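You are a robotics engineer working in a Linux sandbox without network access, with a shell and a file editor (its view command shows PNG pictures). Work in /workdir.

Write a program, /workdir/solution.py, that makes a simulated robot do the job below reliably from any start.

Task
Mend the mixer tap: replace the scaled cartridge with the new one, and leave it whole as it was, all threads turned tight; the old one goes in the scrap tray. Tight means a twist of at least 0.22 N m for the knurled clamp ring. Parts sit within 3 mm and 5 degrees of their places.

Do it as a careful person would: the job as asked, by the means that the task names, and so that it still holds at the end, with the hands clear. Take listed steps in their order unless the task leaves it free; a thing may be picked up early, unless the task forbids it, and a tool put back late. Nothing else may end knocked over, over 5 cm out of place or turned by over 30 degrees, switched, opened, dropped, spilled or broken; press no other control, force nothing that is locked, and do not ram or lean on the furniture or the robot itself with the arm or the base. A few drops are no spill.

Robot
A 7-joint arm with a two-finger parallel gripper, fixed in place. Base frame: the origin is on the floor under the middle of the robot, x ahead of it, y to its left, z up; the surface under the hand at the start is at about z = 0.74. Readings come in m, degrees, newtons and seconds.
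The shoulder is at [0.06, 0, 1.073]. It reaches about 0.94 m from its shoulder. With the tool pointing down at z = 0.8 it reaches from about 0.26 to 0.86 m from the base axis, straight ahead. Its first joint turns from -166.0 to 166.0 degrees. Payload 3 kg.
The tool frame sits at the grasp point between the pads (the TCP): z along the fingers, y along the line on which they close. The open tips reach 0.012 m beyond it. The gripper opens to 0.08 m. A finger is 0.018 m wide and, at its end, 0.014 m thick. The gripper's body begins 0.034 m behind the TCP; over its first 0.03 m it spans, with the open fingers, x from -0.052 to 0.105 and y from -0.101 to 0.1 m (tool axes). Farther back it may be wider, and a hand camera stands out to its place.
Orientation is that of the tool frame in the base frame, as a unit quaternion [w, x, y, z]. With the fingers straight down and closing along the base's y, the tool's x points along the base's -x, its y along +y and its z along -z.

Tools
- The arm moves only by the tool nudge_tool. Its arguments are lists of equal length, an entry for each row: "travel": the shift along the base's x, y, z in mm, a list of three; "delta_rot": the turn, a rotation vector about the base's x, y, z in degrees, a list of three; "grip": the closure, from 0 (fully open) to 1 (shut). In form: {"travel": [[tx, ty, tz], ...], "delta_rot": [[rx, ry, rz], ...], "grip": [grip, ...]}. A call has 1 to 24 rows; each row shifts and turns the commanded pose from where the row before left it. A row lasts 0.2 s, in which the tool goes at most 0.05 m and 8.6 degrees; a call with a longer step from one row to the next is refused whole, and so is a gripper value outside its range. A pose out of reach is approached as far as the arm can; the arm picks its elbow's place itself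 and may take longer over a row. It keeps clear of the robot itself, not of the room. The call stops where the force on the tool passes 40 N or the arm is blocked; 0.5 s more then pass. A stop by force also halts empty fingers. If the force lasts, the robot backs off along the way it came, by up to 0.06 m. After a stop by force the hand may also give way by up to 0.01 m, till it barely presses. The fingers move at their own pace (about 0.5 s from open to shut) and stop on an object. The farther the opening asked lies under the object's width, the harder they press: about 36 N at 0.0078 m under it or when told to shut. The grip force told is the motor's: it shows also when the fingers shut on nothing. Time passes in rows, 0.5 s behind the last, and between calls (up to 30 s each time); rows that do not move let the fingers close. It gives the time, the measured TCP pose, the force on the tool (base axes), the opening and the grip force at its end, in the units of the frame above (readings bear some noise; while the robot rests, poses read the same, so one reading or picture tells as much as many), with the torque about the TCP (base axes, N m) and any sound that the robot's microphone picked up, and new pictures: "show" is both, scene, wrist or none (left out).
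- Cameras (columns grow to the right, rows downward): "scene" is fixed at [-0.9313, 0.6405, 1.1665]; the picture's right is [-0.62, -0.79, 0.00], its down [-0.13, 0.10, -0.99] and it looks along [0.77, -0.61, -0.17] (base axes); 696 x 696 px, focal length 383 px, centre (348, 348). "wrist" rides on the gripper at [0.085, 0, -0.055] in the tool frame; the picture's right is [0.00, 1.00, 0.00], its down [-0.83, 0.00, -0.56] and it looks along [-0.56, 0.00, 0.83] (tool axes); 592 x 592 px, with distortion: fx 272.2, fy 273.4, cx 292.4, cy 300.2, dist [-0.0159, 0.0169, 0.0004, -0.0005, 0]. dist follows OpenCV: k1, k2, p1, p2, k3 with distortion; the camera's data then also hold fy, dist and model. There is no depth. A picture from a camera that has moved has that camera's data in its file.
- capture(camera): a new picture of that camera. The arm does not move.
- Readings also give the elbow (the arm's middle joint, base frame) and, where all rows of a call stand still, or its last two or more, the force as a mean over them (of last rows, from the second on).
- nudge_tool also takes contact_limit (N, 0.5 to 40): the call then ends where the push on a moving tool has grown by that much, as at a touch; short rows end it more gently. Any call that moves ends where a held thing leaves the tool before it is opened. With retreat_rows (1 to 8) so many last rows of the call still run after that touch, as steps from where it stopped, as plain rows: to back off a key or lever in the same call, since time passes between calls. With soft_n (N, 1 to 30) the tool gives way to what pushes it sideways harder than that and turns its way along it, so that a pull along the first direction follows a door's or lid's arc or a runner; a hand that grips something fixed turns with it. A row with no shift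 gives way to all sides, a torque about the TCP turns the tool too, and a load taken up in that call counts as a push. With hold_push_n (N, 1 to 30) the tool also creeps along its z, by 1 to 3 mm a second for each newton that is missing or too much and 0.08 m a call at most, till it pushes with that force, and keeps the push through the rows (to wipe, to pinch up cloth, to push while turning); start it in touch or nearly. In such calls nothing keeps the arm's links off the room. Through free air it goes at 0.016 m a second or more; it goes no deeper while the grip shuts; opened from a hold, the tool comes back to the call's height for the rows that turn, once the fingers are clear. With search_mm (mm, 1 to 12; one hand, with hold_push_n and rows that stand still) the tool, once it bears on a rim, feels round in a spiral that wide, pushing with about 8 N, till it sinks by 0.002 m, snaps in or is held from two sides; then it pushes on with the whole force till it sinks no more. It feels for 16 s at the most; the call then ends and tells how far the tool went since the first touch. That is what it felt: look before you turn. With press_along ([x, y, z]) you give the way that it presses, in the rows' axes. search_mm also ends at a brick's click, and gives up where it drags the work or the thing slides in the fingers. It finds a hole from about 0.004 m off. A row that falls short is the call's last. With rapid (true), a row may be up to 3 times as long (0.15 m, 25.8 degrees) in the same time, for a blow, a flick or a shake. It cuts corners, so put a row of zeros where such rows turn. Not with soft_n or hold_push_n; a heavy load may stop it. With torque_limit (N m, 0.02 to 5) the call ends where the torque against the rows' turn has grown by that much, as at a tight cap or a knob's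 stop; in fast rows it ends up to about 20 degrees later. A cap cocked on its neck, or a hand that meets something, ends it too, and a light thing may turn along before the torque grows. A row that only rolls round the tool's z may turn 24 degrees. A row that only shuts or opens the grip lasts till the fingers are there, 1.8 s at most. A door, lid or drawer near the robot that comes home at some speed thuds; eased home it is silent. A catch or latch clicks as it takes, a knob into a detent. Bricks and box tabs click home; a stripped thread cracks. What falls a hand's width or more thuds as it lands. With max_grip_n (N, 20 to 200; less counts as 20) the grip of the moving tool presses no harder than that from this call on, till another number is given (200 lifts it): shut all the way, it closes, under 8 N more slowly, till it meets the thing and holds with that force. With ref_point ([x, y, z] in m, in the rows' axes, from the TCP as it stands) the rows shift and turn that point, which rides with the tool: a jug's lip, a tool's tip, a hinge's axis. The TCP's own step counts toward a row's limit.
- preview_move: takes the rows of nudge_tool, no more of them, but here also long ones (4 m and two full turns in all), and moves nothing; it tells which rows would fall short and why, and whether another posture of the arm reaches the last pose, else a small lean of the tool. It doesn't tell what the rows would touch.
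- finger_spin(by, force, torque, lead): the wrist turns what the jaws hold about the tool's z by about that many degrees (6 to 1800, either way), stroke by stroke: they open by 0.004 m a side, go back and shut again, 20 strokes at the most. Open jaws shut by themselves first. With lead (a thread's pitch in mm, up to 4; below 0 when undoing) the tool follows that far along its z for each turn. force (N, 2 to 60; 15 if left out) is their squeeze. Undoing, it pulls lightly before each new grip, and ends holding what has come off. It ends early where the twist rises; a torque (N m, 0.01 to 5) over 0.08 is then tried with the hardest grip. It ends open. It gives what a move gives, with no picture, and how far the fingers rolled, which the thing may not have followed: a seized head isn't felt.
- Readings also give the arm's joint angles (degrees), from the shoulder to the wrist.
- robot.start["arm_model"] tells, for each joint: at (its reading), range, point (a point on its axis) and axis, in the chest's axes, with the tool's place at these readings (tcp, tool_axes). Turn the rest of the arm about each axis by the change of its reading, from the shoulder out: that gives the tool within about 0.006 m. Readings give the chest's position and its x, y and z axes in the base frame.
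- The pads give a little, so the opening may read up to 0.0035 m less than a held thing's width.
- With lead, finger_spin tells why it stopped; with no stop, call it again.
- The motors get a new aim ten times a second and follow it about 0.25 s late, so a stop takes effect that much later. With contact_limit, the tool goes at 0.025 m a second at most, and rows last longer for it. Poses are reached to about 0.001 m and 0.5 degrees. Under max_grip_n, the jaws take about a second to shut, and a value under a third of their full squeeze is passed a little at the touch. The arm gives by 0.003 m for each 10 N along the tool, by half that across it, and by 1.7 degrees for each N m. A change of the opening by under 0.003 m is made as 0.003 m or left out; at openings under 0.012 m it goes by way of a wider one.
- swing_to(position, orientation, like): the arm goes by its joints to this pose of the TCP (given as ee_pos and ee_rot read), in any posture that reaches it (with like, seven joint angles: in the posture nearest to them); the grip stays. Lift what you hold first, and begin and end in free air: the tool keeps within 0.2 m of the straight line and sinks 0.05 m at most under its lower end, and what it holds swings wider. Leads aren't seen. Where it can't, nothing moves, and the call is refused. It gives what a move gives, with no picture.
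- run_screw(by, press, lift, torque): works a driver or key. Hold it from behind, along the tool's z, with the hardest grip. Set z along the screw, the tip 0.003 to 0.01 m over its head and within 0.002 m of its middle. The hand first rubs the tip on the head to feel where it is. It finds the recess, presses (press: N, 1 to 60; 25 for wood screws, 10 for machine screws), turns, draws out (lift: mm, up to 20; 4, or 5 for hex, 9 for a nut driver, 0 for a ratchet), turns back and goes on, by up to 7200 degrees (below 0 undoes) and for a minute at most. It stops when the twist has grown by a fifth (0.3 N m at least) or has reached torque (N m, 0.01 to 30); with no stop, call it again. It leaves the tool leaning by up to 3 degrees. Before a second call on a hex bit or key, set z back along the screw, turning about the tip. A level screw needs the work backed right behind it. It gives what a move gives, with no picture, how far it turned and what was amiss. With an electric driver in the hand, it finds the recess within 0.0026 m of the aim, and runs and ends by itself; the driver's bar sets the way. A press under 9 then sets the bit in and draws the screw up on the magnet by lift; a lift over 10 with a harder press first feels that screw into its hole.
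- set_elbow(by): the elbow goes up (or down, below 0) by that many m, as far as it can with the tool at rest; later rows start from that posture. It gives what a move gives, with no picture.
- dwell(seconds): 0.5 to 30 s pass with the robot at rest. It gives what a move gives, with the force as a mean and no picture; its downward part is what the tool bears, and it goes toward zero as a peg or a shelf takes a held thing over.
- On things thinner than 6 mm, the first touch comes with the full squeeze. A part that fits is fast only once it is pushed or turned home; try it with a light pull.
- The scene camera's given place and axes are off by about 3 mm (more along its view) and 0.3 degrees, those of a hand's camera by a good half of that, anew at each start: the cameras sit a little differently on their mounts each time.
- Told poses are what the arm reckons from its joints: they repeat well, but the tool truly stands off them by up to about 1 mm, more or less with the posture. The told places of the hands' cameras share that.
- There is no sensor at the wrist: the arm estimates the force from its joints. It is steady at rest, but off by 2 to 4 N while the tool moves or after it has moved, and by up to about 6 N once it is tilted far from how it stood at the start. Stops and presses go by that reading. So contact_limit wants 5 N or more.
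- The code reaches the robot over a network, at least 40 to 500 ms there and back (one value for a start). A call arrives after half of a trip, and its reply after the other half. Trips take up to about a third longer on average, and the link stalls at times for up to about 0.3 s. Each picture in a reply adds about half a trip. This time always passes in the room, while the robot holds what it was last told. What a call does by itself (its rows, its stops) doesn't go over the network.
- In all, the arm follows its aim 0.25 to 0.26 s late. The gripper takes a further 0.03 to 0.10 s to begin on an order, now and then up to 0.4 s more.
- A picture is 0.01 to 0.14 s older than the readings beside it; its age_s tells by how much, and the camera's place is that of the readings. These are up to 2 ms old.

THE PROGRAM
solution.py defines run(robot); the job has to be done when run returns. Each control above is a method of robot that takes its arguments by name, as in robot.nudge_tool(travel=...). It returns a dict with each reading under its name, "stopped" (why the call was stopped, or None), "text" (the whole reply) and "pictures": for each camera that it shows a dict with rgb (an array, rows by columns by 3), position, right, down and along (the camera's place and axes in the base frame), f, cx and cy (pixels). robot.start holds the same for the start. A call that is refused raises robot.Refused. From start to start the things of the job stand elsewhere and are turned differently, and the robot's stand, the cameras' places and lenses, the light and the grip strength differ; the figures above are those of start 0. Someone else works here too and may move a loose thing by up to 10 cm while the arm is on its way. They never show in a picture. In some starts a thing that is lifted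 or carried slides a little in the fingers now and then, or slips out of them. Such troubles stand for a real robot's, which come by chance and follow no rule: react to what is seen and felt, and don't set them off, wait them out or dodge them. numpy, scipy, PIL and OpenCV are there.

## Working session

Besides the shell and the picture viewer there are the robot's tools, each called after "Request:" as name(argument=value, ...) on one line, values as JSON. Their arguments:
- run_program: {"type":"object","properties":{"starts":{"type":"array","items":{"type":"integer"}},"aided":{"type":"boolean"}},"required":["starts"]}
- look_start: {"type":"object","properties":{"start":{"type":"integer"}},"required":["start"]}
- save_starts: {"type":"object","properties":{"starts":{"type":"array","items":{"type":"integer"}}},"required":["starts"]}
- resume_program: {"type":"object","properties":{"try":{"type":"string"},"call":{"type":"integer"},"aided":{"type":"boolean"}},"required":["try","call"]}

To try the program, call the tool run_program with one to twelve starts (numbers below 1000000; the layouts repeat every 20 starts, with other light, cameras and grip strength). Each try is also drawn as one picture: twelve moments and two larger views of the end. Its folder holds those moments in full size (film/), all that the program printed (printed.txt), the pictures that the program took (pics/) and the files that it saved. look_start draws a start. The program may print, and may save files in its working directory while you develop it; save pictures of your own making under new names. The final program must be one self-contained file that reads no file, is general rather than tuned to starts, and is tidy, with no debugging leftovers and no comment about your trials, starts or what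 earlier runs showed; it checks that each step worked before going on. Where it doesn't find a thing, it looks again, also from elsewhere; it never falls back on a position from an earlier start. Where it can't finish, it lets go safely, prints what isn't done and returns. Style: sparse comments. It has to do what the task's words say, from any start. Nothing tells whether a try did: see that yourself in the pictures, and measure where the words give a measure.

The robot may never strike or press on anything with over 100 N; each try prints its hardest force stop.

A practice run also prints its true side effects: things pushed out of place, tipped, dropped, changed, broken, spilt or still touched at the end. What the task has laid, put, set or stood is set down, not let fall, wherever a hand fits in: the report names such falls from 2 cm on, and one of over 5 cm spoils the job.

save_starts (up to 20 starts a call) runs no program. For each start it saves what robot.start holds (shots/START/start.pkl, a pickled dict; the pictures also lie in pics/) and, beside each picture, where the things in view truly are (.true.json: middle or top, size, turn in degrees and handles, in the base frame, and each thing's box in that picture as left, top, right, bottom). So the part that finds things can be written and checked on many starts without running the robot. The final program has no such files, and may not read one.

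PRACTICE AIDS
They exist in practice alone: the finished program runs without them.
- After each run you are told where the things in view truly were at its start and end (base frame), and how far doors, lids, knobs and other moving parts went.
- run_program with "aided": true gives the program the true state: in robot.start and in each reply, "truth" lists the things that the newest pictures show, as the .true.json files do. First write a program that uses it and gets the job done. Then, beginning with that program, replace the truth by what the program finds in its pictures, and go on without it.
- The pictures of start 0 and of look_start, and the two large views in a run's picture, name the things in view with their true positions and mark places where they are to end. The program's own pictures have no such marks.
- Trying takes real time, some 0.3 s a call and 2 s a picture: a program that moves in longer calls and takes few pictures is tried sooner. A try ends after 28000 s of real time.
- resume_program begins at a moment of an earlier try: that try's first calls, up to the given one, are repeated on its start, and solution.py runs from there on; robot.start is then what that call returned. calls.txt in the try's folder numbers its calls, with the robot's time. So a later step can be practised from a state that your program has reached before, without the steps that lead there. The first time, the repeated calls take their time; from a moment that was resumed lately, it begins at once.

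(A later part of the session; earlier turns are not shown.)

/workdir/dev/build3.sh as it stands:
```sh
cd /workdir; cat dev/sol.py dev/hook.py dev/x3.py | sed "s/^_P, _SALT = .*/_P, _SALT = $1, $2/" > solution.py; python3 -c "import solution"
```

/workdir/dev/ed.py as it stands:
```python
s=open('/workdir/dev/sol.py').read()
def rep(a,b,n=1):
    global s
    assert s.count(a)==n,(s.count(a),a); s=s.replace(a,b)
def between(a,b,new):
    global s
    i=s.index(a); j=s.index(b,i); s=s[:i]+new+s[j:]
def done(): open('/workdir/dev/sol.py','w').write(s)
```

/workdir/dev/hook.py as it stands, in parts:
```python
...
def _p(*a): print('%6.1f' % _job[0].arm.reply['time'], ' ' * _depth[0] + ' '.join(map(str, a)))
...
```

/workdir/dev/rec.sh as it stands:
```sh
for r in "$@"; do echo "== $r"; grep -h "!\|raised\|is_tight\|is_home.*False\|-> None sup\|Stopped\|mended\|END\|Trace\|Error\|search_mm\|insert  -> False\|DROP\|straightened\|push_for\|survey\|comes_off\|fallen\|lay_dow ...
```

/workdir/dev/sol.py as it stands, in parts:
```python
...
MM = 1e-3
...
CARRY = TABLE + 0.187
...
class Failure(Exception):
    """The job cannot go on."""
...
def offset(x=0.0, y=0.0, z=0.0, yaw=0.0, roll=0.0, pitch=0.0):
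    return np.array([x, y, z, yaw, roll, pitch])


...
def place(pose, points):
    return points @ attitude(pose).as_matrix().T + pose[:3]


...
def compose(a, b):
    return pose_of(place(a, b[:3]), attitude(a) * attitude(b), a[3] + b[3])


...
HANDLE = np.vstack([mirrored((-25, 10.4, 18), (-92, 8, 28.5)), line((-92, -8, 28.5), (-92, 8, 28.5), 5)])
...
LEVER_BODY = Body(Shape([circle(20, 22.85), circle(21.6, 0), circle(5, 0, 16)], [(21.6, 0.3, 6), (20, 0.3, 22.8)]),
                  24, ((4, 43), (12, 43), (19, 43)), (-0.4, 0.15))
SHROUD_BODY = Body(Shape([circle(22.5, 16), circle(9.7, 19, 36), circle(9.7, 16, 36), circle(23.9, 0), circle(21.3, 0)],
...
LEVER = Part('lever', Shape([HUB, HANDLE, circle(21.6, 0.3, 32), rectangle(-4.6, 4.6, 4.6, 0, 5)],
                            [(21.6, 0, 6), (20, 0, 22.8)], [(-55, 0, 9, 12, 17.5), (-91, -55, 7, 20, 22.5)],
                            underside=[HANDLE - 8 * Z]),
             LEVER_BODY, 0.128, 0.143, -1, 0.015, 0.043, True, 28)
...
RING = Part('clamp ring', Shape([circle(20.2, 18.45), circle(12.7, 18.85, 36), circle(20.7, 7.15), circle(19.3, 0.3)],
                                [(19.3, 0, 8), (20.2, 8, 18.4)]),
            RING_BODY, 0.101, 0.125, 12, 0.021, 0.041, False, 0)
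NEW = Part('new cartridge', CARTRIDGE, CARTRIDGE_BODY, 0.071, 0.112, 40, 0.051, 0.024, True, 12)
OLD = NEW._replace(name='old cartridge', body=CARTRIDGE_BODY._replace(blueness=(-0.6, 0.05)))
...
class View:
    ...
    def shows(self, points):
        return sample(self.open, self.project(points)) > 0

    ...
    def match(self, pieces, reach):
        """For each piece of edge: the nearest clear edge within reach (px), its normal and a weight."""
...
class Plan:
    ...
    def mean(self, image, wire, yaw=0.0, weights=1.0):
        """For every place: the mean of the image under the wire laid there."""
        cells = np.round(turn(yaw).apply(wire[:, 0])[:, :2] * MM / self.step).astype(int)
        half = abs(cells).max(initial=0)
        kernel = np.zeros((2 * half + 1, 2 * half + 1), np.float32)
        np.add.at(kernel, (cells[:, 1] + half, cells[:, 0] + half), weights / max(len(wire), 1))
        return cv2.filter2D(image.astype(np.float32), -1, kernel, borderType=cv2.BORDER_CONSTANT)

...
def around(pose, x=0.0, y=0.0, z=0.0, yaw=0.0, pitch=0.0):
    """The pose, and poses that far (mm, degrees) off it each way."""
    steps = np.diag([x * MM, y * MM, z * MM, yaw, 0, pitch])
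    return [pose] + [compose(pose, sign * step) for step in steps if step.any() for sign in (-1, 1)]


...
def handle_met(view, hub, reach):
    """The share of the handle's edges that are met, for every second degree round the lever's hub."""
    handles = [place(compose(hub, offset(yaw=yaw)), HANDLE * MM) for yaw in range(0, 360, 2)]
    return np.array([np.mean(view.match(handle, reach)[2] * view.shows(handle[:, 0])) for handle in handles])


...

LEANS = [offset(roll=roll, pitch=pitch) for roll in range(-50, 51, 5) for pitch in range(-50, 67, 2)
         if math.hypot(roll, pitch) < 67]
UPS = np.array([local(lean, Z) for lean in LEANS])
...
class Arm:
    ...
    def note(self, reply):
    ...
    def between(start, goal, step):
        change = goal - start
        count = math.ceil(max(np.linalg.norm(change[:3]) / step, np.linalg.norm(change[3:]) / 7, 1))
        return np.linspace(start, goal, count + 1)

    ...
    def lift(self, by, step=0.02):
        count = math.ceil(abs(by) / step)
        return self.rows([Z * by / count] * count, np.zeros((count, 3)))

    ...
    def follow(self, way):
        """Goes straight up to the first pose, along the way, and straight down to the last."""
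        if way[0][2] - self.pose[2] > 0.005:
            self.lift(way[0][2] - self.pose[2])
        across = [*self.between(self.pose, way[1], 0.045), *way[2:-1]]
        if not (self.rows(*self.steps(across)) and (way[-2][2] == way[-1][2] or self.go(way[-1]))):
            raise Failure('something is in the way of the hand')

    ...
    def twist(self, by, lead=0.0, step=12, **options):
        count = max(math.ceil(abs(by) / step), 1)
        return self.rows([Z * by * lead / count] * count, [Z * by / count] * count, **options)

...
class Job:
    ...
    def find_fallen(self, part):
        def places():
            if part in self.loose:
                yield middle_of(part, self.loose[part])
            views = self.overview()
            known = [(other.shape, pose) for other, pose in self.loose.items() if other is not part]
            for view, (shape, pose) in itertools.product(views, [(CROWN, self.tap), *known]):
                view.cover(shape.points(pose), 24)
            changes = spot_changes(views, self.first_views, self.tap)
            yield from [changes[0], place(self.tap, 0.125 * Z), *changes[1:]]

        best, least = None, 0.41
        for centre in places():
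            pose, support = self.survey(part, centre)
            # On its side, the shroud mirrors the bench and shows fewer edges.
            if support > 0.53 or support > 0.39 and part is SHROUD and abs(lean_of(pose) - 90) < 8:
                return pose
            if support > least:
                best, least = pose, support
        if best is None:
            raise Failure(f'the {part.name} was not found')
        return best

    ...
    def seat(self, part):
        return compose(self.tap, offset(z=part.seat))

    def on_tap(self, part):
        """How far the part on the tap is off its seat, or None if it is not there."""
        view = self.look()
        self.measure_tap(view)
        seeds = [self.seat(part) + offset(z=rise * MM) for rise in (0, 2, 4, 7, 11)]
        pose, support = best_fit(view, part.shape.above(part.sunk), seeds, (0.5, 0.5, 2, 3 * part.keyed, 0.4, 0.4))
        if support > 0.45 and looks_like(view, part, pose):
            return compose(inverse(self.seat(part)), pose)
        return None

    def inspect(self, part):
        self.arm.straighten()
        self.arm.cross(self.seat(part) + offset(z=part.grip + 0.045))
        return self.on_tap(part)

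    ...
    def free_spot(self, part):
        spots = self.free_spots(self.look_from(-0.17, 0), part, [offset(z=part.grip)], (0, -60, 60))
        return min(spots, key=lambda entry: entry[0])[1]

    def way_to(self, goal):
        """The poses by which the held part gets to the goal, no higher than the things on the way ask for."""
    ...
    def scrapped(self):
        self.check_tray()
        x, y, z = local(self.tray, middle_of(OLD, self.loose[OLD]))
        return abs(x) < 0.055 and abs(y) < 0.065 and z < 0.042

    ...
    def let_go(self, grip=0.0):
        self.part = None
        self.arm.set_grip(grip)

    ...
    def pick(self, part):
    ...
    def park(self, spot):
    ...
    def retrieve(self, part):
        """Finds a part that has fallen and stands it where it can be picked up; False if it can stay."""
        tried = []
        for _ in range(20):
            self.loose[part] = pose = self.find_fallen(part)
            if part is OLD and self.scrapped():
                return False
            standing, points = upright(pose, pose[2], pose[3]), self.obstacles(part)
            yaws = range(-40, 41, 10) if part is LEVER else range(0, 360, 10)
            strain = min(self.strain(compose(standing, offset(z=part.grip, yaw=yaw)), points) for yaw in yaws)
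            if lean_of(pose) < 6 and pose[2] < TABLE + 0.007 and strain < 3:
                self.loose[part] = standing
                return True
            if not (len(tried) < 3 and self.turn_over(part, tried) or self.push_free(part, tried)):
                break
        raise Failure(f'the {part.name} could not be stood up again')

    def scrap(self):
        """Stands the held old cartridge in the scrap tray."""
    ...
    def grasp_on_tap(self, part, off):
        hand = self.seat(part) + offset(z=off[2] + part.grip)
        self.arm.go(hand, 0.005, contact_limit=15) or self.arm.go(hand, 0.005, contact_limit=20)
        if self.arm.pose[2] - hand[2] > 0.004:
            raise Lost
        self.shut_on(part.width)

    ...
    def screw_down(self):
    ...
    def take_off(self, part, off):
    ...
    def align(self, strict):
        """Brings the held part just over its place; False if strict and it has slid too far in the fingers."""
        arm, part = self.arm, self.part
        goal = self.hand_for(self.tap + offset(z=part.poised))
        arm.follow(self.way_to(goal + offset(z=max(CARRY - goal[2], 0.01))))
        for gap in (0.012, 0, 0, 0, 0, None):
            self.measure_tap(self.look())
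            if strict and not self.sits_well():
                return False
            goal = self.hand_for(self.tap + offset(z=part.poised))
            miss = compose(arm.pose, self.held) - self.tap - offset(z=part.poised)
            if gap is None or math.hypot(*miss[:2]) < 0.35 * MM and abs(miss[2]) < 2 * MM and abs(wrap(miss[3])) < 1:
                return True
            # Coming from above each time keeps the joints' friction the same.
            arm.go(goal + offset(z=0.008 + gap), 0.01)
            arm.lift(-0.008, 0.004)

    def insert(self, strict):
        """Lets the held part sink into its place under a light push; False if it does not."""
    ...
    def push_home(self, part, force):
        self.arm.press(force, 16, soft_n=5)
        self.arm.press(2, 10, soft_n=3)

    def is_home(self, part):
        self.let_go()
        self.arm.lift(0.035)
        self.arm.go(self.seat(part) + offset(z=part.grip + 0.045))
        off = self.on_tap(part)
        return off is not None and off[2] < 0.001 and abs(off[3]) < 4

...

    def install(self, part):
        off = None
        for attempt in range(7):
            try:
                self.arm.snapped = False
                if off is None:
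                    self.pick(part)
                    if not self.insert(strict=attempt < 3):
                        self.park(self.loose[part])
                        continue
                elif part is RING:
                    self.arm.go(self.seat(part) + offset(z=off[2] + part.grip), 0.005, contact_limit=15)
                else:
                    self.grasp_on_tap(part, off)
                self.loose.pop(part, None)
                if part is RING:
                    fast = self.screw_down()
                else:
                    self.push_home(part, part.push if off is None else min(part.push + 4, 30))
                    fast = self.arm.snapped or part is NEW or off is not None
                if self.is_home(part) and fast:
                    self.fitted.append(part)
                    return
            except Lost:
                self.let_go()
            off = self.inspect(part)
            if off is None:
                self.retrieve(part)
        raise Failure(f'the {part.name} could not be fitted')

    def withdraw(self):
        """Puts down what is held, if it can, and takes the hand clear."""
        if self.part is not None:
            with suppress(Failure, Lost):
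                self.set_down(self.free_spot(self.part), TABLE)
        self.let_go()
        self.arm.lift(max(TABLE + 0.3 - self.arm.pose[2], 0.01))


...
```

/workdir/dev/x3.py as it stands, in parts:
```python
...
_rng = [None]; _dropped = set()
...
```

```bash
cd /workdir; cat dev/hook.py dev/x3.py; ls runs | tail -30; cat dev/logs.py; cat dev/f0.py; cat dev/t1.py
```

```text
# ================================================================ DEV HOOK
import pickle as _pk, sys as _sys, traceback as _tb
_LOG = []; _depth = [0]; _job = [None]; _last = [0]
def _f(v):
    if isinstance(v, Part): return v.name
    if isinstance(v, np.ndarray) and v.shape == (6,): return '[%.1f %.1f %.1f y%.1f %.1f %.1f]' % (*(v[:3] * 1000), *v[3:])
    if isinstance(v, (float, np.floating)): return '%.4f' % v
    if isinstance(v, View): return 'view'
    if isinstance(v, tuple): return '(' + ' '.join(map(_f, v)) + ')'
    if isinstance(v, list): return 'list%d' % len(v)
    if callable(v) or isinstance(v, Shape): return '.'
    return str(v)
_NAME = {'lever': 'mixer lever', 'shroud': 'mixer shroud', 'clamp ring': 'knurled clamp ring', 'old cartridge': 'scaled cartridge', 'new cartridge': 'new cartridge'}
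def _truth(part):
    j = _job[0]
    for t in j.arm.reply.get('truth', []):
        if t['name'] == _NAME[part.name]: return 'TRUE %s tilt %s' % (np.round(local(j.tap, np.array(t['centre'])) * 1000).astype(int), t['tilt'])
    return ''
def _p(*a): print('%6.1f' % _job[0].arm.reply['time'], ' ' * _depth[0] + ' '.join(map(str, a)))
_bf = best_fit
def best_fit(*a, **k):
    r = _bf(*a, **k); _last[0] = r[1]; return r
_look0 = Arm.look
def _look(self):
    v = _look0(self); j = _job[0]; fr = _sys._getframe(1); names = []
    while fr and len(names) < 12:
        if fr.f_code.co_name not in ('w', 'look', '<lambda>'): names.append(fr.f_code.co_name)
        fr = fr.f_back
    o = self.reply
    _LOG.append(dict(tag='/'.join(names[:3]), o={k: x for k, x in o.items() if k not in ('pictures', 'truth', 'text')}, cam={k: x for k, x in o['pictures']['wrist'].items() if k != 'rgb'},
                     truth=o.get('truth', []), mount=self.mount, tap=j.tap, held=j.held, part=j.part and j.part.name, loose={p.name: q for p, q in j.loose.items()}, tray=j.tray))
    _pk.dump(_LOG, open('log.pkl', 'wb')); return v
Arm.look = _look
_note0 = Arm.note
def _note(self, reply):
    _note0(self, reply)
    if _job[0] and (reply['stopped'] or reply.get('heard') or 'out of reach' in reply['text']): _p('!', str(reply['stopped'])[:70], reply.get('heard'), 'OUT OF REACH' * ('out of reach' in reply['text']), _f(self.pose), reply['wrist_force'])
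Arm.note = _note
def _wrap(cls, name, pre=False, extra=lambda s: ''):
    f = getattr(cls, name) if cls else globals()[name]
    def w(*a, **k):
        args = ' '.join(_f(x) for x in a[1:]) + ''.join(' %s=%s' % (n, x) for n, x in k.items() if n != 'press_along')
        if pre: _p(name, args)
        _depth[0] += pre
        try: r = f(*a, **k)
        except Exception as e:
            _depth[0] -= pre; _p(name, 'raised', repr(e), 'w', _job[0].arm.width); raise
        _depth[0] -= pre
        if not pre or r is not None or extra(a[0]): _p(name, '' if pre else args, '->', _f(r), extra(a[0]))
        return r
    if cls: setattr(cls, name, w)
    else: globals()[name] = w
_sup = lambda s: 'sup %.2f #%d' % (_last[0], len(_LOG))
for _n in ('remove', 'install', 'pick', 'park', 'scrap', 'take_off', 'insert', 'screw_down', 'find_tap', 'withdraw', 'retrieve', 'turn_over', 'push_free'): _wrap(Job, _n, True)
for _n in ('spot_tap', 'spot_leaflet', 'spot_part', 'spot_tray', 'refit'): _wrap(None, _n, False, _sup)
for _n in ('grasp_fallen', 'push_for', 'free_spot', 'grasp_for', 'over_tray', 'set_down', 'is_home', 'scrapped', 'comes_off'): _wrap(Job, _n)
_wrap(Job, 'on_tap', False, lambda s: _sup(s) + ' tap ' + _f(s.tap))
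_wrap(Job, 'calibrate', False, lambda s: _f(s.tap) + ' mount ' + _f(s.arm.mount))
_wrap(Job, 'measure_held', False, lambda s: _f(s.held) + _sup(s) + ' w %.4f' % s.arm.width)
_wrap(Job, 'align', False, lambda s: 'miss ' + _f(compose(inverse(s.tap + offset(z=s.part.poised)), compose(s.arm.pose, s.held))))
_wrap(Job, 'shut_on', False, lambda s: 'w %.4f gf %.1f' % (s.arm.width, s.arm.reply['grasp_force']) + (' ' + _J(s)) * (lean_of(s.arm.pose) > 5))
_wrap(Arm, 'press', False, lambda s: 'F %s ' % s.reply['wrist_force'] + (_f(compose(inverse(_job[0].tap), compose(s.pose, _job[0].held)))))
_survey0 = Job.survey
def _survey(self, part, centre):
    q, s = _survey0(self, part, centre)
    _p('survey', part.name, 'at', np.round(local(self.tap, centre) * 1000).astype(int), '->', q is not None and '%s lean %.0f' % (np.round(local(self.tap, middle_of(part, q)) * 1000).astype(int), lean_of(q)), 'sup %.2f #%d' % (s, len(_LOG)), _truth(part))
    return q, s
Job.survey = _survey
_J = lambda s: 'J %s hand %s lean %.0f F %s' % (s.arm.reply['joint angles'], _f(s.arm.pose), lean_of(s.arm.pose), s.arm.reply['wrist_force'])
_wrap(Job, 'take_fallen', False, lambda s: 'held ' + _f(s.held) + ' #%d' % len(_LOG))
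_wrap(Job, 'measure_fallen', False, lambda s: _f(s.held) + _sup(s) + ' lean %.0f ' % lean_of(compose(s.arm.pose, s.held)) + _truth(s.part))
_wrap(Job, 'lay_down', False, lambda s: _J(s) + ' part lean %.0f low %.1f' % (lean_of(compose(s.arm.pose, s.held)), 1000 * (s.part.shape.points(compose(s.arm.pose, s.held))[:, 2].min() - TABLE)))
_straighten0 = Arm.straighten
def _straighten(self):
    j = self.reply['joint angles']; _straighten0(self)
    if j != self.reply['joint angles']: _p('straightened', j, '->', self.reply['joint angles'], self.reply['text'][:100] * bool(self.reply['stopped']))
Arm.straighten = _straighten
_follow0 = Arm.follow
def _follow(self, way):
    if _job[0].part: _p('follow', ' '.join('%.0f' % (1000 * (h[2] - TABLE)) for h in way), 'far %.0f turn %.0f' % (1000 * apart(way[0], way[-1]), way[-1][3] - way[0][3]))
    return _follow0(self, way)
Arm.follow = _follow
_tw = []
_twist0 = Arm.twist
def _twist(self, by, *a, **k):
    y = self.pose[3]; r = _twist0(self, by, *a, **k)
    if by == -5: _tw.append(self.reply['torque'][2])
    elif self.grip == 1: _p('twist %.0f of %.0f' % (self.pose[3] - y, by), 'F', self.reply['wrist_force'], 'T', self.reply['torque'][2])
    return r
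Arm.twist = _twist
_wrap(Job, 'is_tight', False, lambda s: str(_tw[-8:]))
_init0 = Job.__init__
def _init(self, robot):
    _init0(self, robot); _job[0] = self
Job.__init__ = _init
_run0 = run
def run(robot):
    try: _run0(robot)
    except Exception: _tb.print_exc(file=_sys.stdout)
    print('END t=%.0f pics=%d' % (_job[0].arm.reply['time'], len(_LOG)))
    print(' ' * 3000)

# drops parts on purpose
_P, _SALT = 0.5, 0
_rng = [None]; _dropped = set()
_carry0 = Job.carry
def _carry(self, part, held):
    arm = self.arm
    if _rng[0] is None: _rng[0] = np.random.default_rng(_SALT + int(abs(arm.robot.start['ee_pos'][1]) * 1e5))
    rng = _rng[0]; off_tap = apart(arm.pose, self.tap) < 0.02; key = part.name, off_tap
    first = key not in _dropped and (off_tap != (part.name in _fitting)); _dropped.add(key)
    if not first or rng.random() > _P: return _carry0(self, part, held)
    self.part, self.held = part, held
    if rng.random() < 0.3:
        start = arm.pose; goal = arm.pose + offset(rng.normal(0, 0.004), rng.normal(0, 0.004), max(CARRY - arm.pose[2], 0.02)); n = 6; k = int(rng.integers(2, 6))
    else:
        arm.rise(); n = 10; k = int(rng.integers(1, 9))
        goal = compose(self.tap, offset(rng.uniform(-0.21, -0.16), rng.uniform(-0.22, 0.22), CARRY - self.tap[2], rng.uniform(-40, 40)) if off_tap else offset(z=CARRY - self.tap[2]))
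        if part is OLD: goal = upright(self.tray, CARRY, self.tap[3]) * 0.8 + 0.2 * arm.pose
    goal = arm.unwound(goal) + offset(roll=rng.uniform(-12, 12), pitch=rng.uniform(-12, 12))
    change = goal - arm.pose; change[3] = np.clip(change[3], -30, 30)
    travel, turns = arm.steps(np.linspace(arm.pose, arm.pose + change, n + 1))
    arm.grip = 0.0
    arm.note(arm.robot.nudge_tool(travel=(travel / MM).tolist(), delta_rot=turns.tolist(), grip=[1.0] * k + [0.0] * (n - k)))
    _p('DROP', part.name); raise Lost
Job.carry = _carry
_fitting = set(); _install0 = Job.install
def _install(self, part):
    _fitting.add(part.name); return _install0(self, part)
Job.install = _install
021_start29
021_start30
021_start31
022_start20
022_start21
022_start22
023_start22
023_start23
023_start24
023_start25
023_start26
023_start27
023_start28
023_start29
023_start30
023_start31
023_start32
023_start33
024_start20
024_start21
024_start22
024_start23
024_start24
024_start25
024_start28
024_start30
024_start32
024_start33
024_start34
024_start35
import pickle,glob,os,json,numpy as np,cv2
def load(run):
    L=pickle.load(open(f'/workdir/runs/{run}/log.pkl','rb'))
    fs=sorted(glob.glob(f'/workdir/runs/{run}/pics/*_wrist.png'))
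    pos=[np.array(json.load(open(f[:-3]+'json'))['position']) for f in fs]; k=int('mount' in L[0])
    for e in L:
        while np.abs(pos[k]-e['cam']['position']).max()>2e-4: k+=1
        e['file']=fs[k]; k+=1; e['T']={t['name']:t for t in e['truth']}
    return L
def rgb(e): return cv2.imread(e['file'])[...,::-1].copy()
import sys; sys.path.insert(0,'/workdir/dev')
from t1 import *
PARTS={p.name:p for p in (LEVER,SHROUD,RING,OLD,NEW)}
def cases(runs=range(20,32)):
    for s in runs:
        L=load(f'021_start{s}'); ref=[e for e in L if e['tag']=='ref']
        for n,p in PARTS.items():
            over=[e for e in L if e['tag']=='over '+n]; close=[e for e in L if e['tag']=='close '+n]
            if not close: continue
            T={}
            for e in over+close: T.update(e['T'])
            yield dict(s=s,part=p,ref=ref,over=over,close=close,t=T[NAME[n]],T=T,tap=close[0]['tap'],tray=close[0]['tray'],mount=close[0]['mount'])
def crop(v,c,half=0.045,size=220,label=''):
    uv=v.project(np.array(c)); h=half*v.focal[0]/((c-v.eye)@v.axes[2]); k=size/2/h
    M=np.array([[k,0,size/2-k*uv[0]],[0,k,size/2-k*uv[1]]]); im=cv2.warpAffine(v.picture['rgb'],M,(size,size),flags=cv2.INTER_CUBIC)
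    cv2.putText(im,label,(3,14),0,0.45,(255,255,0),1); return im,M
if __name__=='__main__':
    names=sys.argv[1].split(','); ims=[]
    for c in cases():
        if c['part'].name.split()[0] in names:
            for e in c['close']: ims.append(crop(mk(e,c['mount']),np.array(c['t']['centre']),0.075 if c['part'] is LEVER else 0.05,label='%d t%d'%(c['s'],c['t']['tilt']))[0])
    save(ims,'/tmp/a.png',8)
import sys,time,pickle,json; sys.path.insert(0,'/workdir/dev')
from logs import *
from sol import *
np.set_printoptions(precision=2,suppress=True,linewidth=200)
MOUNT=pickle.load(open('/workdir/dev/mount2.pkl','rb')); MOUNT['016_start1']=np.r_[-.0012,.0014,0,-.07,-.2,.1]; MOUNT['015_start1']=MOUNT['016_start1']
NAME = {LEVER.name:'mixer lever', SHROUD.name:'mixer shroud', RING.name:'knurled clamp ring', OLD.name:'scaled cartridge', NEW.name:'new cartridge'}
HALF = {LEVER.name:0.015, SHROUD.name:0.0095, RING.name:0.0095, OLD.name:0.034, NEW.name:0.034}
def hand_of(o):
    w,x,y,z=o['ee_rot']; return pose_of(np.array(o['ee_pos']),Rot.from_quat([x,y,z,w])*FLIP,bearing(o['ee_pos'])-o['joint angles'][6])
def mk(e,m=np.zeros(6)): return View(dict(e['cam'],rgb=rgb(e)),hand_of(e['o']),e['o']['grip_width'],m)
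def tpose(T,part):
    t=T[NAME[part.name]]; y=t['yaw']+90; p=np.array(t['centre'])-Z*HALF[part.name]
    if part is LEVER: p=p+0.035*turn(y).apply(X)
    return np.r_[p,y,0,0]
def draw(v,items,pad=25,size=None):
    A=np.vstack([v.project(place(p,s.edges(p,v))[:,0]) for s,p in items]); c=(A.min(0)+A.max(0))/2; h=size or (A.max(0)-A.min(0)).max()/2+pad
    k=240/h; M=np.array([[k,0,240-k*c[0]],[0,k,240-k*c[1]]])
    im=cv2.warpAffine(v.picture['rgb'],M,(480,480),flags=cv2.INTER_CUBIC); im=(255*(im/255.)**0.7).astype('u1')
    for u in A: cv2.circle(im,tuple(np.round((M@np.r_[u,1])*16).astype(int).tolist()),14,(0,255,0),-1,cv2.LINE_AA,4)
    return im
def save(ims,f,cols=4):
    ims=ims+[ims[0]*0]*(-len(ims)%cols)
    cv2.imwrite(f,np.vstack([np.hstack(ims[i:i+cols]) for i in range(0,len(ims),cols)])[...,::-1])
if __name__=='__main__':
    import sol
    bf=sol.best_fit; last=[0]
    def bf2(*a,**k):
        r=bf(*a,**k); last[0]=r[1]; return r
    sol.best_fit=bf2
    for s in range(20):
        d=pickle.load(open(f'/workdir/shots/{s}/start.pkl','rb')); T={}
        for c in ['scene','wrist']:
            for t in json.load(open(f'/workdir/shots/{s}/pics/000_{c}.true.json'))['things']: T[t['name']]=t
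        v=View(d['pictures']['wrist'],hand_of(d),0.08,np.zeros(6)); c=tpose(T,SHROUD); c[2]=.74; t0=time.time(); p=spot_tap(v)
        print(s,'visible',len(WHOLE_TAP.edges(c,v)),'sup %.2f'%last[0],None if p is None else np.r_[(p-c)[:2]*1000,wrap(p[3]-c[3])],'%.1fs'%(time.time()-t0))
    for run in MOUNT:
        L=load(run); c=tpose(L[1]['T'],SHROUD); c[2]=.74
        for e in L[1:4]:
            v=mk(e); p=spot_tap(v); print(run,e['tag'],'visible',len(WHOLE_TAP.edges(c,v)),'sup %.2f'%last[0],None if p is None else np.r_[(p-c)[:2]*1000,wrap(p[3]-c[3])])
    v=mk(load('017_start3')[16]); v2=mk(load('017_start3')[5]); v3=mk(load('017_start3')[38])
    cv2.imwrite('/tmp/a.png',np.hstack([(x.picture['rgb']*(0.4+0.6*x.open[...,None])).astype('u1') for x in (v,v2,v3)])[...,::-1])
```

```bash
cd /workdir; ls runs/*024* -d; for r in runs/024*34*; do sh dev/rec.sh $(basename $r); ls $r; done; cat dev/g7.py; cat dev/f6.py
```

```text
runs/024_start20
runs/024_start21
runs/024_start22
runs/024_start23
runs/024_start24
runs/024_start25
runs/024_start28
runs/024_start30
runs/024_start32
runs/024_start33
runs/024_start34
runs/024_start35
== 024_start34
  53.3   ! stopped in row 4: the held thing left the tool; the commanded pose is  None  [687.3 213.8 905.2 y44.8 0.0 -0.0] [-2.1, 0.6, -0.3]
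  53.3  take_off raised Lost() w 0.0
 155.4   comes_off  -> False 
 170.0   comes_off  -> False 
 183.7   comes_off  -> True 
 215.6   ! stopped in row 8: the held thing left the tool; the commanded pose is  thud  [791.8 -17.0 927.9 y-1.3 -0.1 0.0] [-1.2, 0.9, -1.1]
 215.6  scrap raised Lost() w 0.0
 220.4  on_tap old cartridge -> None sup 0.23 #36 tap [687.2 213.1 739.9 y44.8 0.0 0.0]
 245.2   survey old cartridge at [ -90 -225   15] -> [-100 -244   22] lean 92 sup 0.64 #42 TRUE [-100 -243   22] tilt 90
 308.7   refit clamp ring [519.6 81.6 745.4 y0.0 0.0 0.0] -> None sup 0.03 #56
 406.9   ! stopped in row 18: the torque grew by the amount asked; the commanded  None  [688.6 211.0 860.8 y6.5 -0.2 -0.1] [-3.0, -2.7, 0.1]
 413.2   is_tight  -> True [0.6, 0.47, 0.37, 0.37, 0.13, 0.08, 0.32, 0.74]
The tap is mended.
END t=500 pics=90
calls.txt
film
film.png
log.pkl
pics
printed.txt
solution.py
from f0 import *
for s in (20,21,22,23,24,25,28,30,32,33,34,35):
    L=load(f'024_start{s}'); e=L[-1]; v=mk(e,e['mount']); tap=e['tap']; seat=compose(tap,offset(z=LEVER.seat))
    res=[fit([v],LEVER.shape,compose(seat,offset(yaw=y)),(0.5,0.5,2,3,.4,.4)) for y in (-4,0,4)]
    t=e['T'].get('mixer lever'); b=e['T'].get('mixer tap body')
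    new=[x['T']['new cartridge']['yaw'] for x in L if 'new cartridge' in x['T'] and apart(x['T']['new cartridge']['centre'],tap)<0.01 and x['T']['new cartridge']['centre'][2]<0.847]
    print(s,'tap %.1f'%tap[3],['%.1f %.2f'%(wrap(p[3]-tap[3]),q) for p,q in res],t and (t['yaw'],t['tilt'],np.round(local(tap,np.array(t['centre']))*1000,1)),b and b['yaw'],'new',new[::3])
    if s==28:
        print([ (x['T']['mixer lever']['yaw']) for x in L[-8:] if 'mixer lever' in x['T']])
        save([draw(v,[(LEVER.shape,p)]) for p,q in res],'/tmp/a.png',3)
from f0 import *
import sol
R={}
for k in (20,26): R.update(pickle.load(open(f'/tmp/R{k}.pkl','rb')))
class A:
    def reaches(s,*a): return True
for c in cases(range(int(sys.argv[1]),int(sys.argv[2]))):
    part=c['part']; pose=R[c['s'],part.name]
    j=Job.__new__(Job); j.arm=A(); j.tap=c['tap']; j.tray=c['tray']; j.loose={}; j.leaflet=spot_leaflet([mk(e,e['mount']) for e in c['ref']],j.tap); j.fitted={LEVER:[OLD,RING,SHROUD],SHROUD:[OLD,RING],RING:[OLD]}.get(part,[])
    t0=time.time(); rel=compose(inverse(j.tap),pose); txt='%d %-13s at %s lean %3.0f:'%(c['s'],part.name,np.round(rel[:3]*1000).astype(int),lean_of(pose))
    for step in range(4):
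        standing=upright(pose,pose[2],pose[3]); yaws = range(-40, 41, 10) if part is LEVER else range(0, 360, 10)
        strain=min(j.strain(compose(standing,offset(z=part.grip,yaw=y)),j.obstacles(part)) for y in yaws)
        if lean_of(pose)<6 and pose[2]<TABLE+0.007 and strain<3: txt+=' OK'; break
        g=j.grasp_fallen(part,pose,[])
        if g is None:
            g=j.push_for(part,pose,[])
            if g is None: txt+=' NO PUSH'; break
            txt+=' | PUSH %s lean %.0f z %.0f'%(np.round(turn(-j.tap[3]).apply(g[1])*1000)[:2],lean_of(g[0]),1000*(g[0][2]-TABLE)); pose=pose+offset(*(0.9*g[1])); continue
        hand,w=g
        pts=j.obstacles(part)
        held=compose(inverse(hand),pose); r,cost=best_release(part,held,w); q=compose(r,held)
        txt+=' | hand %2.0f w %2.0f room %3.0f -> rel %2.0f part %3.0f fall %.0f'%(lean_of(hand),w*1000,1000*clearance(hand,pts,opening_for(w)),lean_of(r),lean_of(q),1000*part.shape.points(q)[:,2].min())
        break
        pose=compose(compose(j.tap,offset(-0.2,0.12,yaw=0)),q)
    print(txt,'%.0fs'%(time.time()-t0),flush=True)
```

```bash
cd /workdir; awk '/install lever/,0' runs/024_start28/printed.txt | cut -c1-220 | head -40; OMP_NUM_THREADS=1 python3 dev/g7.py
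```

```text
 444.5 install lever
 444.5  pick lever
 448.6   spot_part lever [415.6 188.1 740.3 y45.6 0.0 0.0] 0.1400 -> [415.3 188.1 741.5 y45.5 0.0 0.0] sup 0.26 #66
 448.6   grasp_for view lever -> [415.3 188.1 756.5 y45.5 0.0 0.0] 
 453.1   refit lever [415.3 188.1 741.5 y45.5 0.0 0.0] -> [415.3 188.3 740.3 y45.6 0.0 0.0] sup 0.80 #67
 457.2   refit lever [415.3 188.3 740.3 y45.6 0.0 0.0] -> [415.3 188.1 740.3 y45.6 0.0 0.0] sup 0.77 #68
 459.2   shut_on 0.0430 -> None w 0.0433 gf 26.7
 461.4   measure_held view -> None [-0.2 -0.0 -15.2 y-0.2 -0.2 0.4]sup 0.75 #69 w 0.0433
 461.4  insert  strict=True
 461.4   follow 50 60 70 79 89 99 109 119 128 138 160 174 174 177 187 187 far 238 turn -1
 466.1   measure_held view -> None [-0.3 -0.2 -15.1 y-0.0 0.2 0.7]sup 0.83 #70 w 0.0433
 469.4   measure_held view -> None [-0.4 -0.3 -15.1 y-0.0 0.1 0.8]sup 0.78 #71 w 0.0433
 472.5   measure_held view -> None [0.7 -0.5 -15.9 y-0.0 -0.2 -3.2]sup 0.74 #72 w 0.0433
 475.7   measure_held view -> None [0.9 -0.4 -15.5 y0.1 -0.2 -3.6]sup 0.78 #73 w 0.0433
 478.9   measure_held view -> None [1.1 -0.1 -15.2 y0.1 -0.2 -3.7]sup 0.77 #74 w 0.0433
 478.9   align True -> True miss [0.1 0.1 0.3 y0.1 0.1 0.1]
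 482.6   press 7 14 soft_n=5 -> None F [-2.8, -0.7, 5.6] [0.8 -0.1 129.0 y0.1 -0.0 0.1]
 482.6  insert  -> True 
 486.5  ! None snap  [652.9 179.2 883.1 y45.1 -2.3 2.3] [-5.2, -0.7, 26.4]
 486.5  press 28 16 soft_n=5 -> None F [-5.2, -0.7, 26.4] [1.3 0.0 127.5 y0.2 -0.2 -0.5]
 489.3  press 2 10 soft_n=3 -> None F [0.5, 1.9, 0.8] [1.2 0.0 127.5 y0.2 -0.1 -0.2]
 493.9  on_tap lever -> [0.2 0.1 -0.1 y-1.8 0.0 -0.1] sup 0.71 #75 tap [652.1 178.2 740.3 y44.9 0.0 0.0]
 493.9  is_home lever -> True 
The tap is mended.
 493.9 withdraw 
END t=497 pics=75
                                                                                                                                                                                                                            
20 tap 45.3 ['-4.0 0.64', '0.2 0.73', '3.1 0.69'] (-44.0, 0, array([-35. ,   0.2, 142.8])) -45.0 new [-46.0, -46.0, -46.0, -46.0, -46.0, -46.0, -46.0, -46.0, -46.0, -46.0, -46.0]
21 tap 89.6 ['-2.6 0.68', '-0.3 0.83', '3.7 0.64'] (-1.0, 0, array([-33.6,   0.4, 142.3])) 0.0 new [0.0, 0.0, 0.0, 0.0, 0.0, -1.0, -1.0, -1.0, -1.0, -1.0, -1.0, -1.0, -1.0]
22 tap 44.0 ['-4.5 0.68', '0.2 0.81', '2.2 0.71'] (-46.0, 0, array([-34.8,  -0.3, 142.6])) -46.0 new [-44.0, -44.0, -44.0, -44.0, -44.0, -44.0, -46.0, -46.0, -46.0, -46.0, -46.0, -46.0, -46.0]
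23 tap 44.5 ['-4.4 0.64', '0.2 0.79', '4.4 0.63'] (-45.0, 0, array([-34.5,   1. , 142.9])) -45.0 new [-43.0, -43.0, -43.0, -43.0, -43.0, -44.0, -44.0, -44.0, -44.0, -44.0, -44.0]
24 tap 89.3 ['-4.1 0.63', '-0.1 0.79', '1.8 0.67'] (-1.0, 0, array([-34.5,   1.3, 142.7])) -1.0 new [0.0, 0.0, 0.0, 0.0, 0.0, -1.0, -1.0, -1.0, -1.0, -1.0, -1.0]
25 tap 315.1 ['-2.4 0.66', '0.1 0.81', '3.2 0.64'] (-135.0, 0, array([-34.2,   0.9, 142.9])) -135.0 new [-136.0, -136.0, -136.0, -135.0, -135.0, -136.0, -136.0, -136.0, -136.0, -136.0, -136.0]
28 tap 44.9 ['-3.5 0.82', '0.0 0.62', '4.2 0.62'] (-49.0, 0, array([-35.1,   2. , 142.7])) -45.0 new [-45.0, -45.0, -45.0, -45.0, -45.0, -45.0, -45.0, -45.0, -45.0, -45.0, -45.0]
[-45.0, -44.0, -45.0, -45.0, -45.0, -45.0, -45.0, -49.0]
30 tap 45.1 ['-3.8 0.61', '-0.2 0.75', '3.5 0.61'] (-45.0, 0, array([-36. ,   0.6, 142.7])) -45.0 new [-44.0, -44.0, -44.0, -44.0, -44.0, -44.0, -44.0, -44.0, -44.0, -44.0, -44.0, -44.0]
32 tap 44.9 ['-2.4 0.67', '0.0 0.79', '4.0 0.62'] (-45.0, 0, array([-35.3,  -0. , 142.9])) -45.0 new [-45.0, -45.0, -45.0, -45.0, -45.0, -45.0, -45.0, -45.0, -45.0, -45.0, -45.0, -45.0, -45.0]
33 tap 44.4 ['-3.5 0.59', '0.6 0.74', '4.4 0.55'] (-45.0, 0, array([-35.1,  -0.8, 142.8])) -46.0 new [-44.0, -44.0, -44.0, -44.0, -44.0, -44.0, -44.0, -44.0, -44.0, -44.0, -44.0]
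34 tap 42.6 ['-3.8 0.64', '0.4 0.80', '2.2 0.64'] (-47.0, 0, array([-34.8,  -0.2, 143.1])) -47.0 new [-45.0, -45.0, -45.0, -45.0, -45.0, -45.0, -45.0, -47.0, -47.0, -47.0, -47.0, -47.0, -47.0]
35 tap 44.5 ['-2.1 0.70', '-0.2 0.83', '1.6 0.70'] (-46.0, 0, array([-34.6,   0.7, 143.6])) -46.0 new [-46.0, -46.0, -46.0, -46.0, -46.0, -47.0, -47.0, -47.0, -47.0, -47.0, -47.0]
```

```bash
cd /workdir; cp dev/sol.py dev/sol_v3a.py; cat > /tmp/e.py <<'EOF'
import sys; sys.path.insert(0,'dev')
from ed import *
rep("underside=[HANDLE - 8 * Z])","underside=[HANDLE - 4 * Z])")
rep("24, ((4, 43), (12, 43), (19, 43)), (-0.4, 0.15))","24, ((-1, 43), (4, 43), (12, 43), (19, 43)), (-0.4, 0.15))")
rep("""LEANS = [offset(roll=roll, pitch=pitch) for roll in range(-50, 51, 5) for pitch in range(-50, 67, 2)
         if math.hypot(roll, pitch) < 67]""","""LEANS = [offset(roll=roll, pitch=pitch) for roll in range(-20, 21, 4) for pitch in range(-50, 67, 2)
         if math.hypot(roll, pitch) < 67]""")
rep("""    \"\"\"The share of the handle's edges that are met, for every second degree round the lever's hub.\"\"\"
    handles = [place(compose(hub, offset(yaw=yaw)), HANDLE * MM) for yaw in range(0, 360, 2)]
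    return np.array([np.mean(view.match(handle, reach)[2] * view.shows(handle[:, 0])) for handle in handles])
""","""    \"\"\"The share of the handle's edges in sight that are met, for every second degree round the lever's hub.\"\"\"
    handles = [place(compose(hub, offset(yaw=yaw)), HANDLE * MM) for yaw in range(0, 360, 2)]
    met, shown = np.array([(view.match(handle, reach)[2], view.shows(handle[:, 0])) for handle in handles]).swapaxes(0, 1)
    return (met * shown).mean(1) / np.maximum(shown.mean(1), 0.6)
""")
rep("if support > 0.53 or support > 0.39","if support > 0.48 or support > 0.39")
rep("""        seeds = [self.seat(part) + offset(z=rise * MM) for rise in (0, 2, 4, 7, 11)]
""","""        seats = around(self.seat(part), yaw=4.5 * (part is LEVER))
        seeds = [seat + offset(z=rise * MM) for seat in seats for rise in (0, 2, 4, 7, 11)]
""")
rep("arm.follow(self.way_to(goal + offset(z=max(CARRY - goal[2], 0.01))))","arm.follow(self.way_to(goal + offset(z=0.02)))")
rep("""            if part is OLD and self.scrapped():
                return False
            standing""","""            standing""")
rep("""                break
        raise Failure(f'the {part.name} could not be stood up again')""","""                break
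        if part is OLD and self.scrapped():
            return False
        raise Failure(f'the {part.name} could not be stood up again')""")
rep("""        \"\"\"Finds a part that has fallen and stands it where it can be picked up; False if it can stay.\"\"\"""",
"""        \"\"\"Finds a part that has fallen and stands it where it can be picked up; False if it is left in the scrap.\"\"\"""")
between("    def install(self, part):","    def withdraw(self):",'''    def install(self, part):
        off = None
        for attempt in range(9):
            try:
                self.arm.snapped = False
                placed = off is not None and part not in self.loose and abs(off[3]) < 4
                if placed:
                    self.grasp_on_tap(part, off)
                else:
                    self.pick(part) if off is None else self.take_off(part, off)
                    off = None
                    if not self.insert(strict=attempt < 4):
                        self.park(self.loose[part] if part in self.loose else self.free_spot(part))
                        continue
                self.loose.pop(part, None)
                if part is RING:
                    fast = self.screw_down()
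                else:
                    self.push_home(part, min(part.push + 4 * placed, 30))
                    fast = self.arm.snapped or part is NEW or placed
                if self.is_home(part) and fast:
                    self.fitted.append(part)
                    return
            except Lost:
                self.let_go()
            off = self.inspect(part)
            if off is None:
                self.retrieve(part)
        raise Failure(f'the {part.name} could not be fitted')

''')
done()
EOF
python3 /tmp/e.py; grep -n "def grasp_on_tap" -A8 dev/sol.py; grep -n "def take_off" -A10 dev/sol.py
```

```text
1228:    def grasp_on_tap(self, part, off):
1229-        hand = self.seat(part) + offset(z=off[2] + part.grip)
1230-        self.arm.go(hand, 0.005, contact_limit=15) or self.arm.go(hand, 0.005, contact_limit=20)
1231-        if self.arm.pose[2] - hand[2] > 0.004:
1232-            raise Lost
1233-        self.shut_on(part.width)
1234-
1235-    def regrip_ring(self, roll):
1236-        """Takes a fresh, centred hold on the ring at that roll of the wrist; gives its height over its seat."""
1287:    def take_off(self, part, off):
1288-        if part is RING:
1289-            self.arm.go(self.seat(part) + offset(z=off[2] + part.grip), 0.005, contact_limit=15)
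1290-            self.unscrew()
1291-        else:
1292-            self.grasp_on_tap(part, off)
1293-        self.arm.lift(0.02, 0.005)
1294-        self.carry(part, offset(z=-part.grip))
1295-
1296-    def align(self, strict):
1297-        """Brings the held part just over its place; False if strict and it has slid too far in the fingers."""
```

```bash
cd /workdir; cat >> dev/x3.py <<'EOF'
_align1 = Job.align; _al = set()
def _align(self, strict):
    r = _align1(self, strict); part = self.part
    if r and part.name not in _al:
        _al.add(part.name)
        if _rng[0].random() < 0.2:
            self.arm.lift(float(_rng[0].uniform(0.001, 0.02))); self.arm.grip = 0.0
            self.arm.note(self.arm.robot.nudge_tool(travel=[[0, 0, 0]], delta_rot=[[0, 0, 0]], grip=[0.0]))
            _p('DROP over seat', part.name); raise Lost
    return r
Job.align = _align
_push1 = Job.push_home; _tw1 = []
def _push(self, part, force):
    _push1(self, part, force)
    if part is LEVER and not _tw1:
        _tw1.append(1)
        if _rng[0].random() < 0.35:
            self.arm.twist(7.0, torque_limit=0.3); _p('DROP twist', self.arm.reply['torque'])
Job.push_home = _push
EOF
sh dev/build3.sh 0.4 11
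```

```text
(no output)
```

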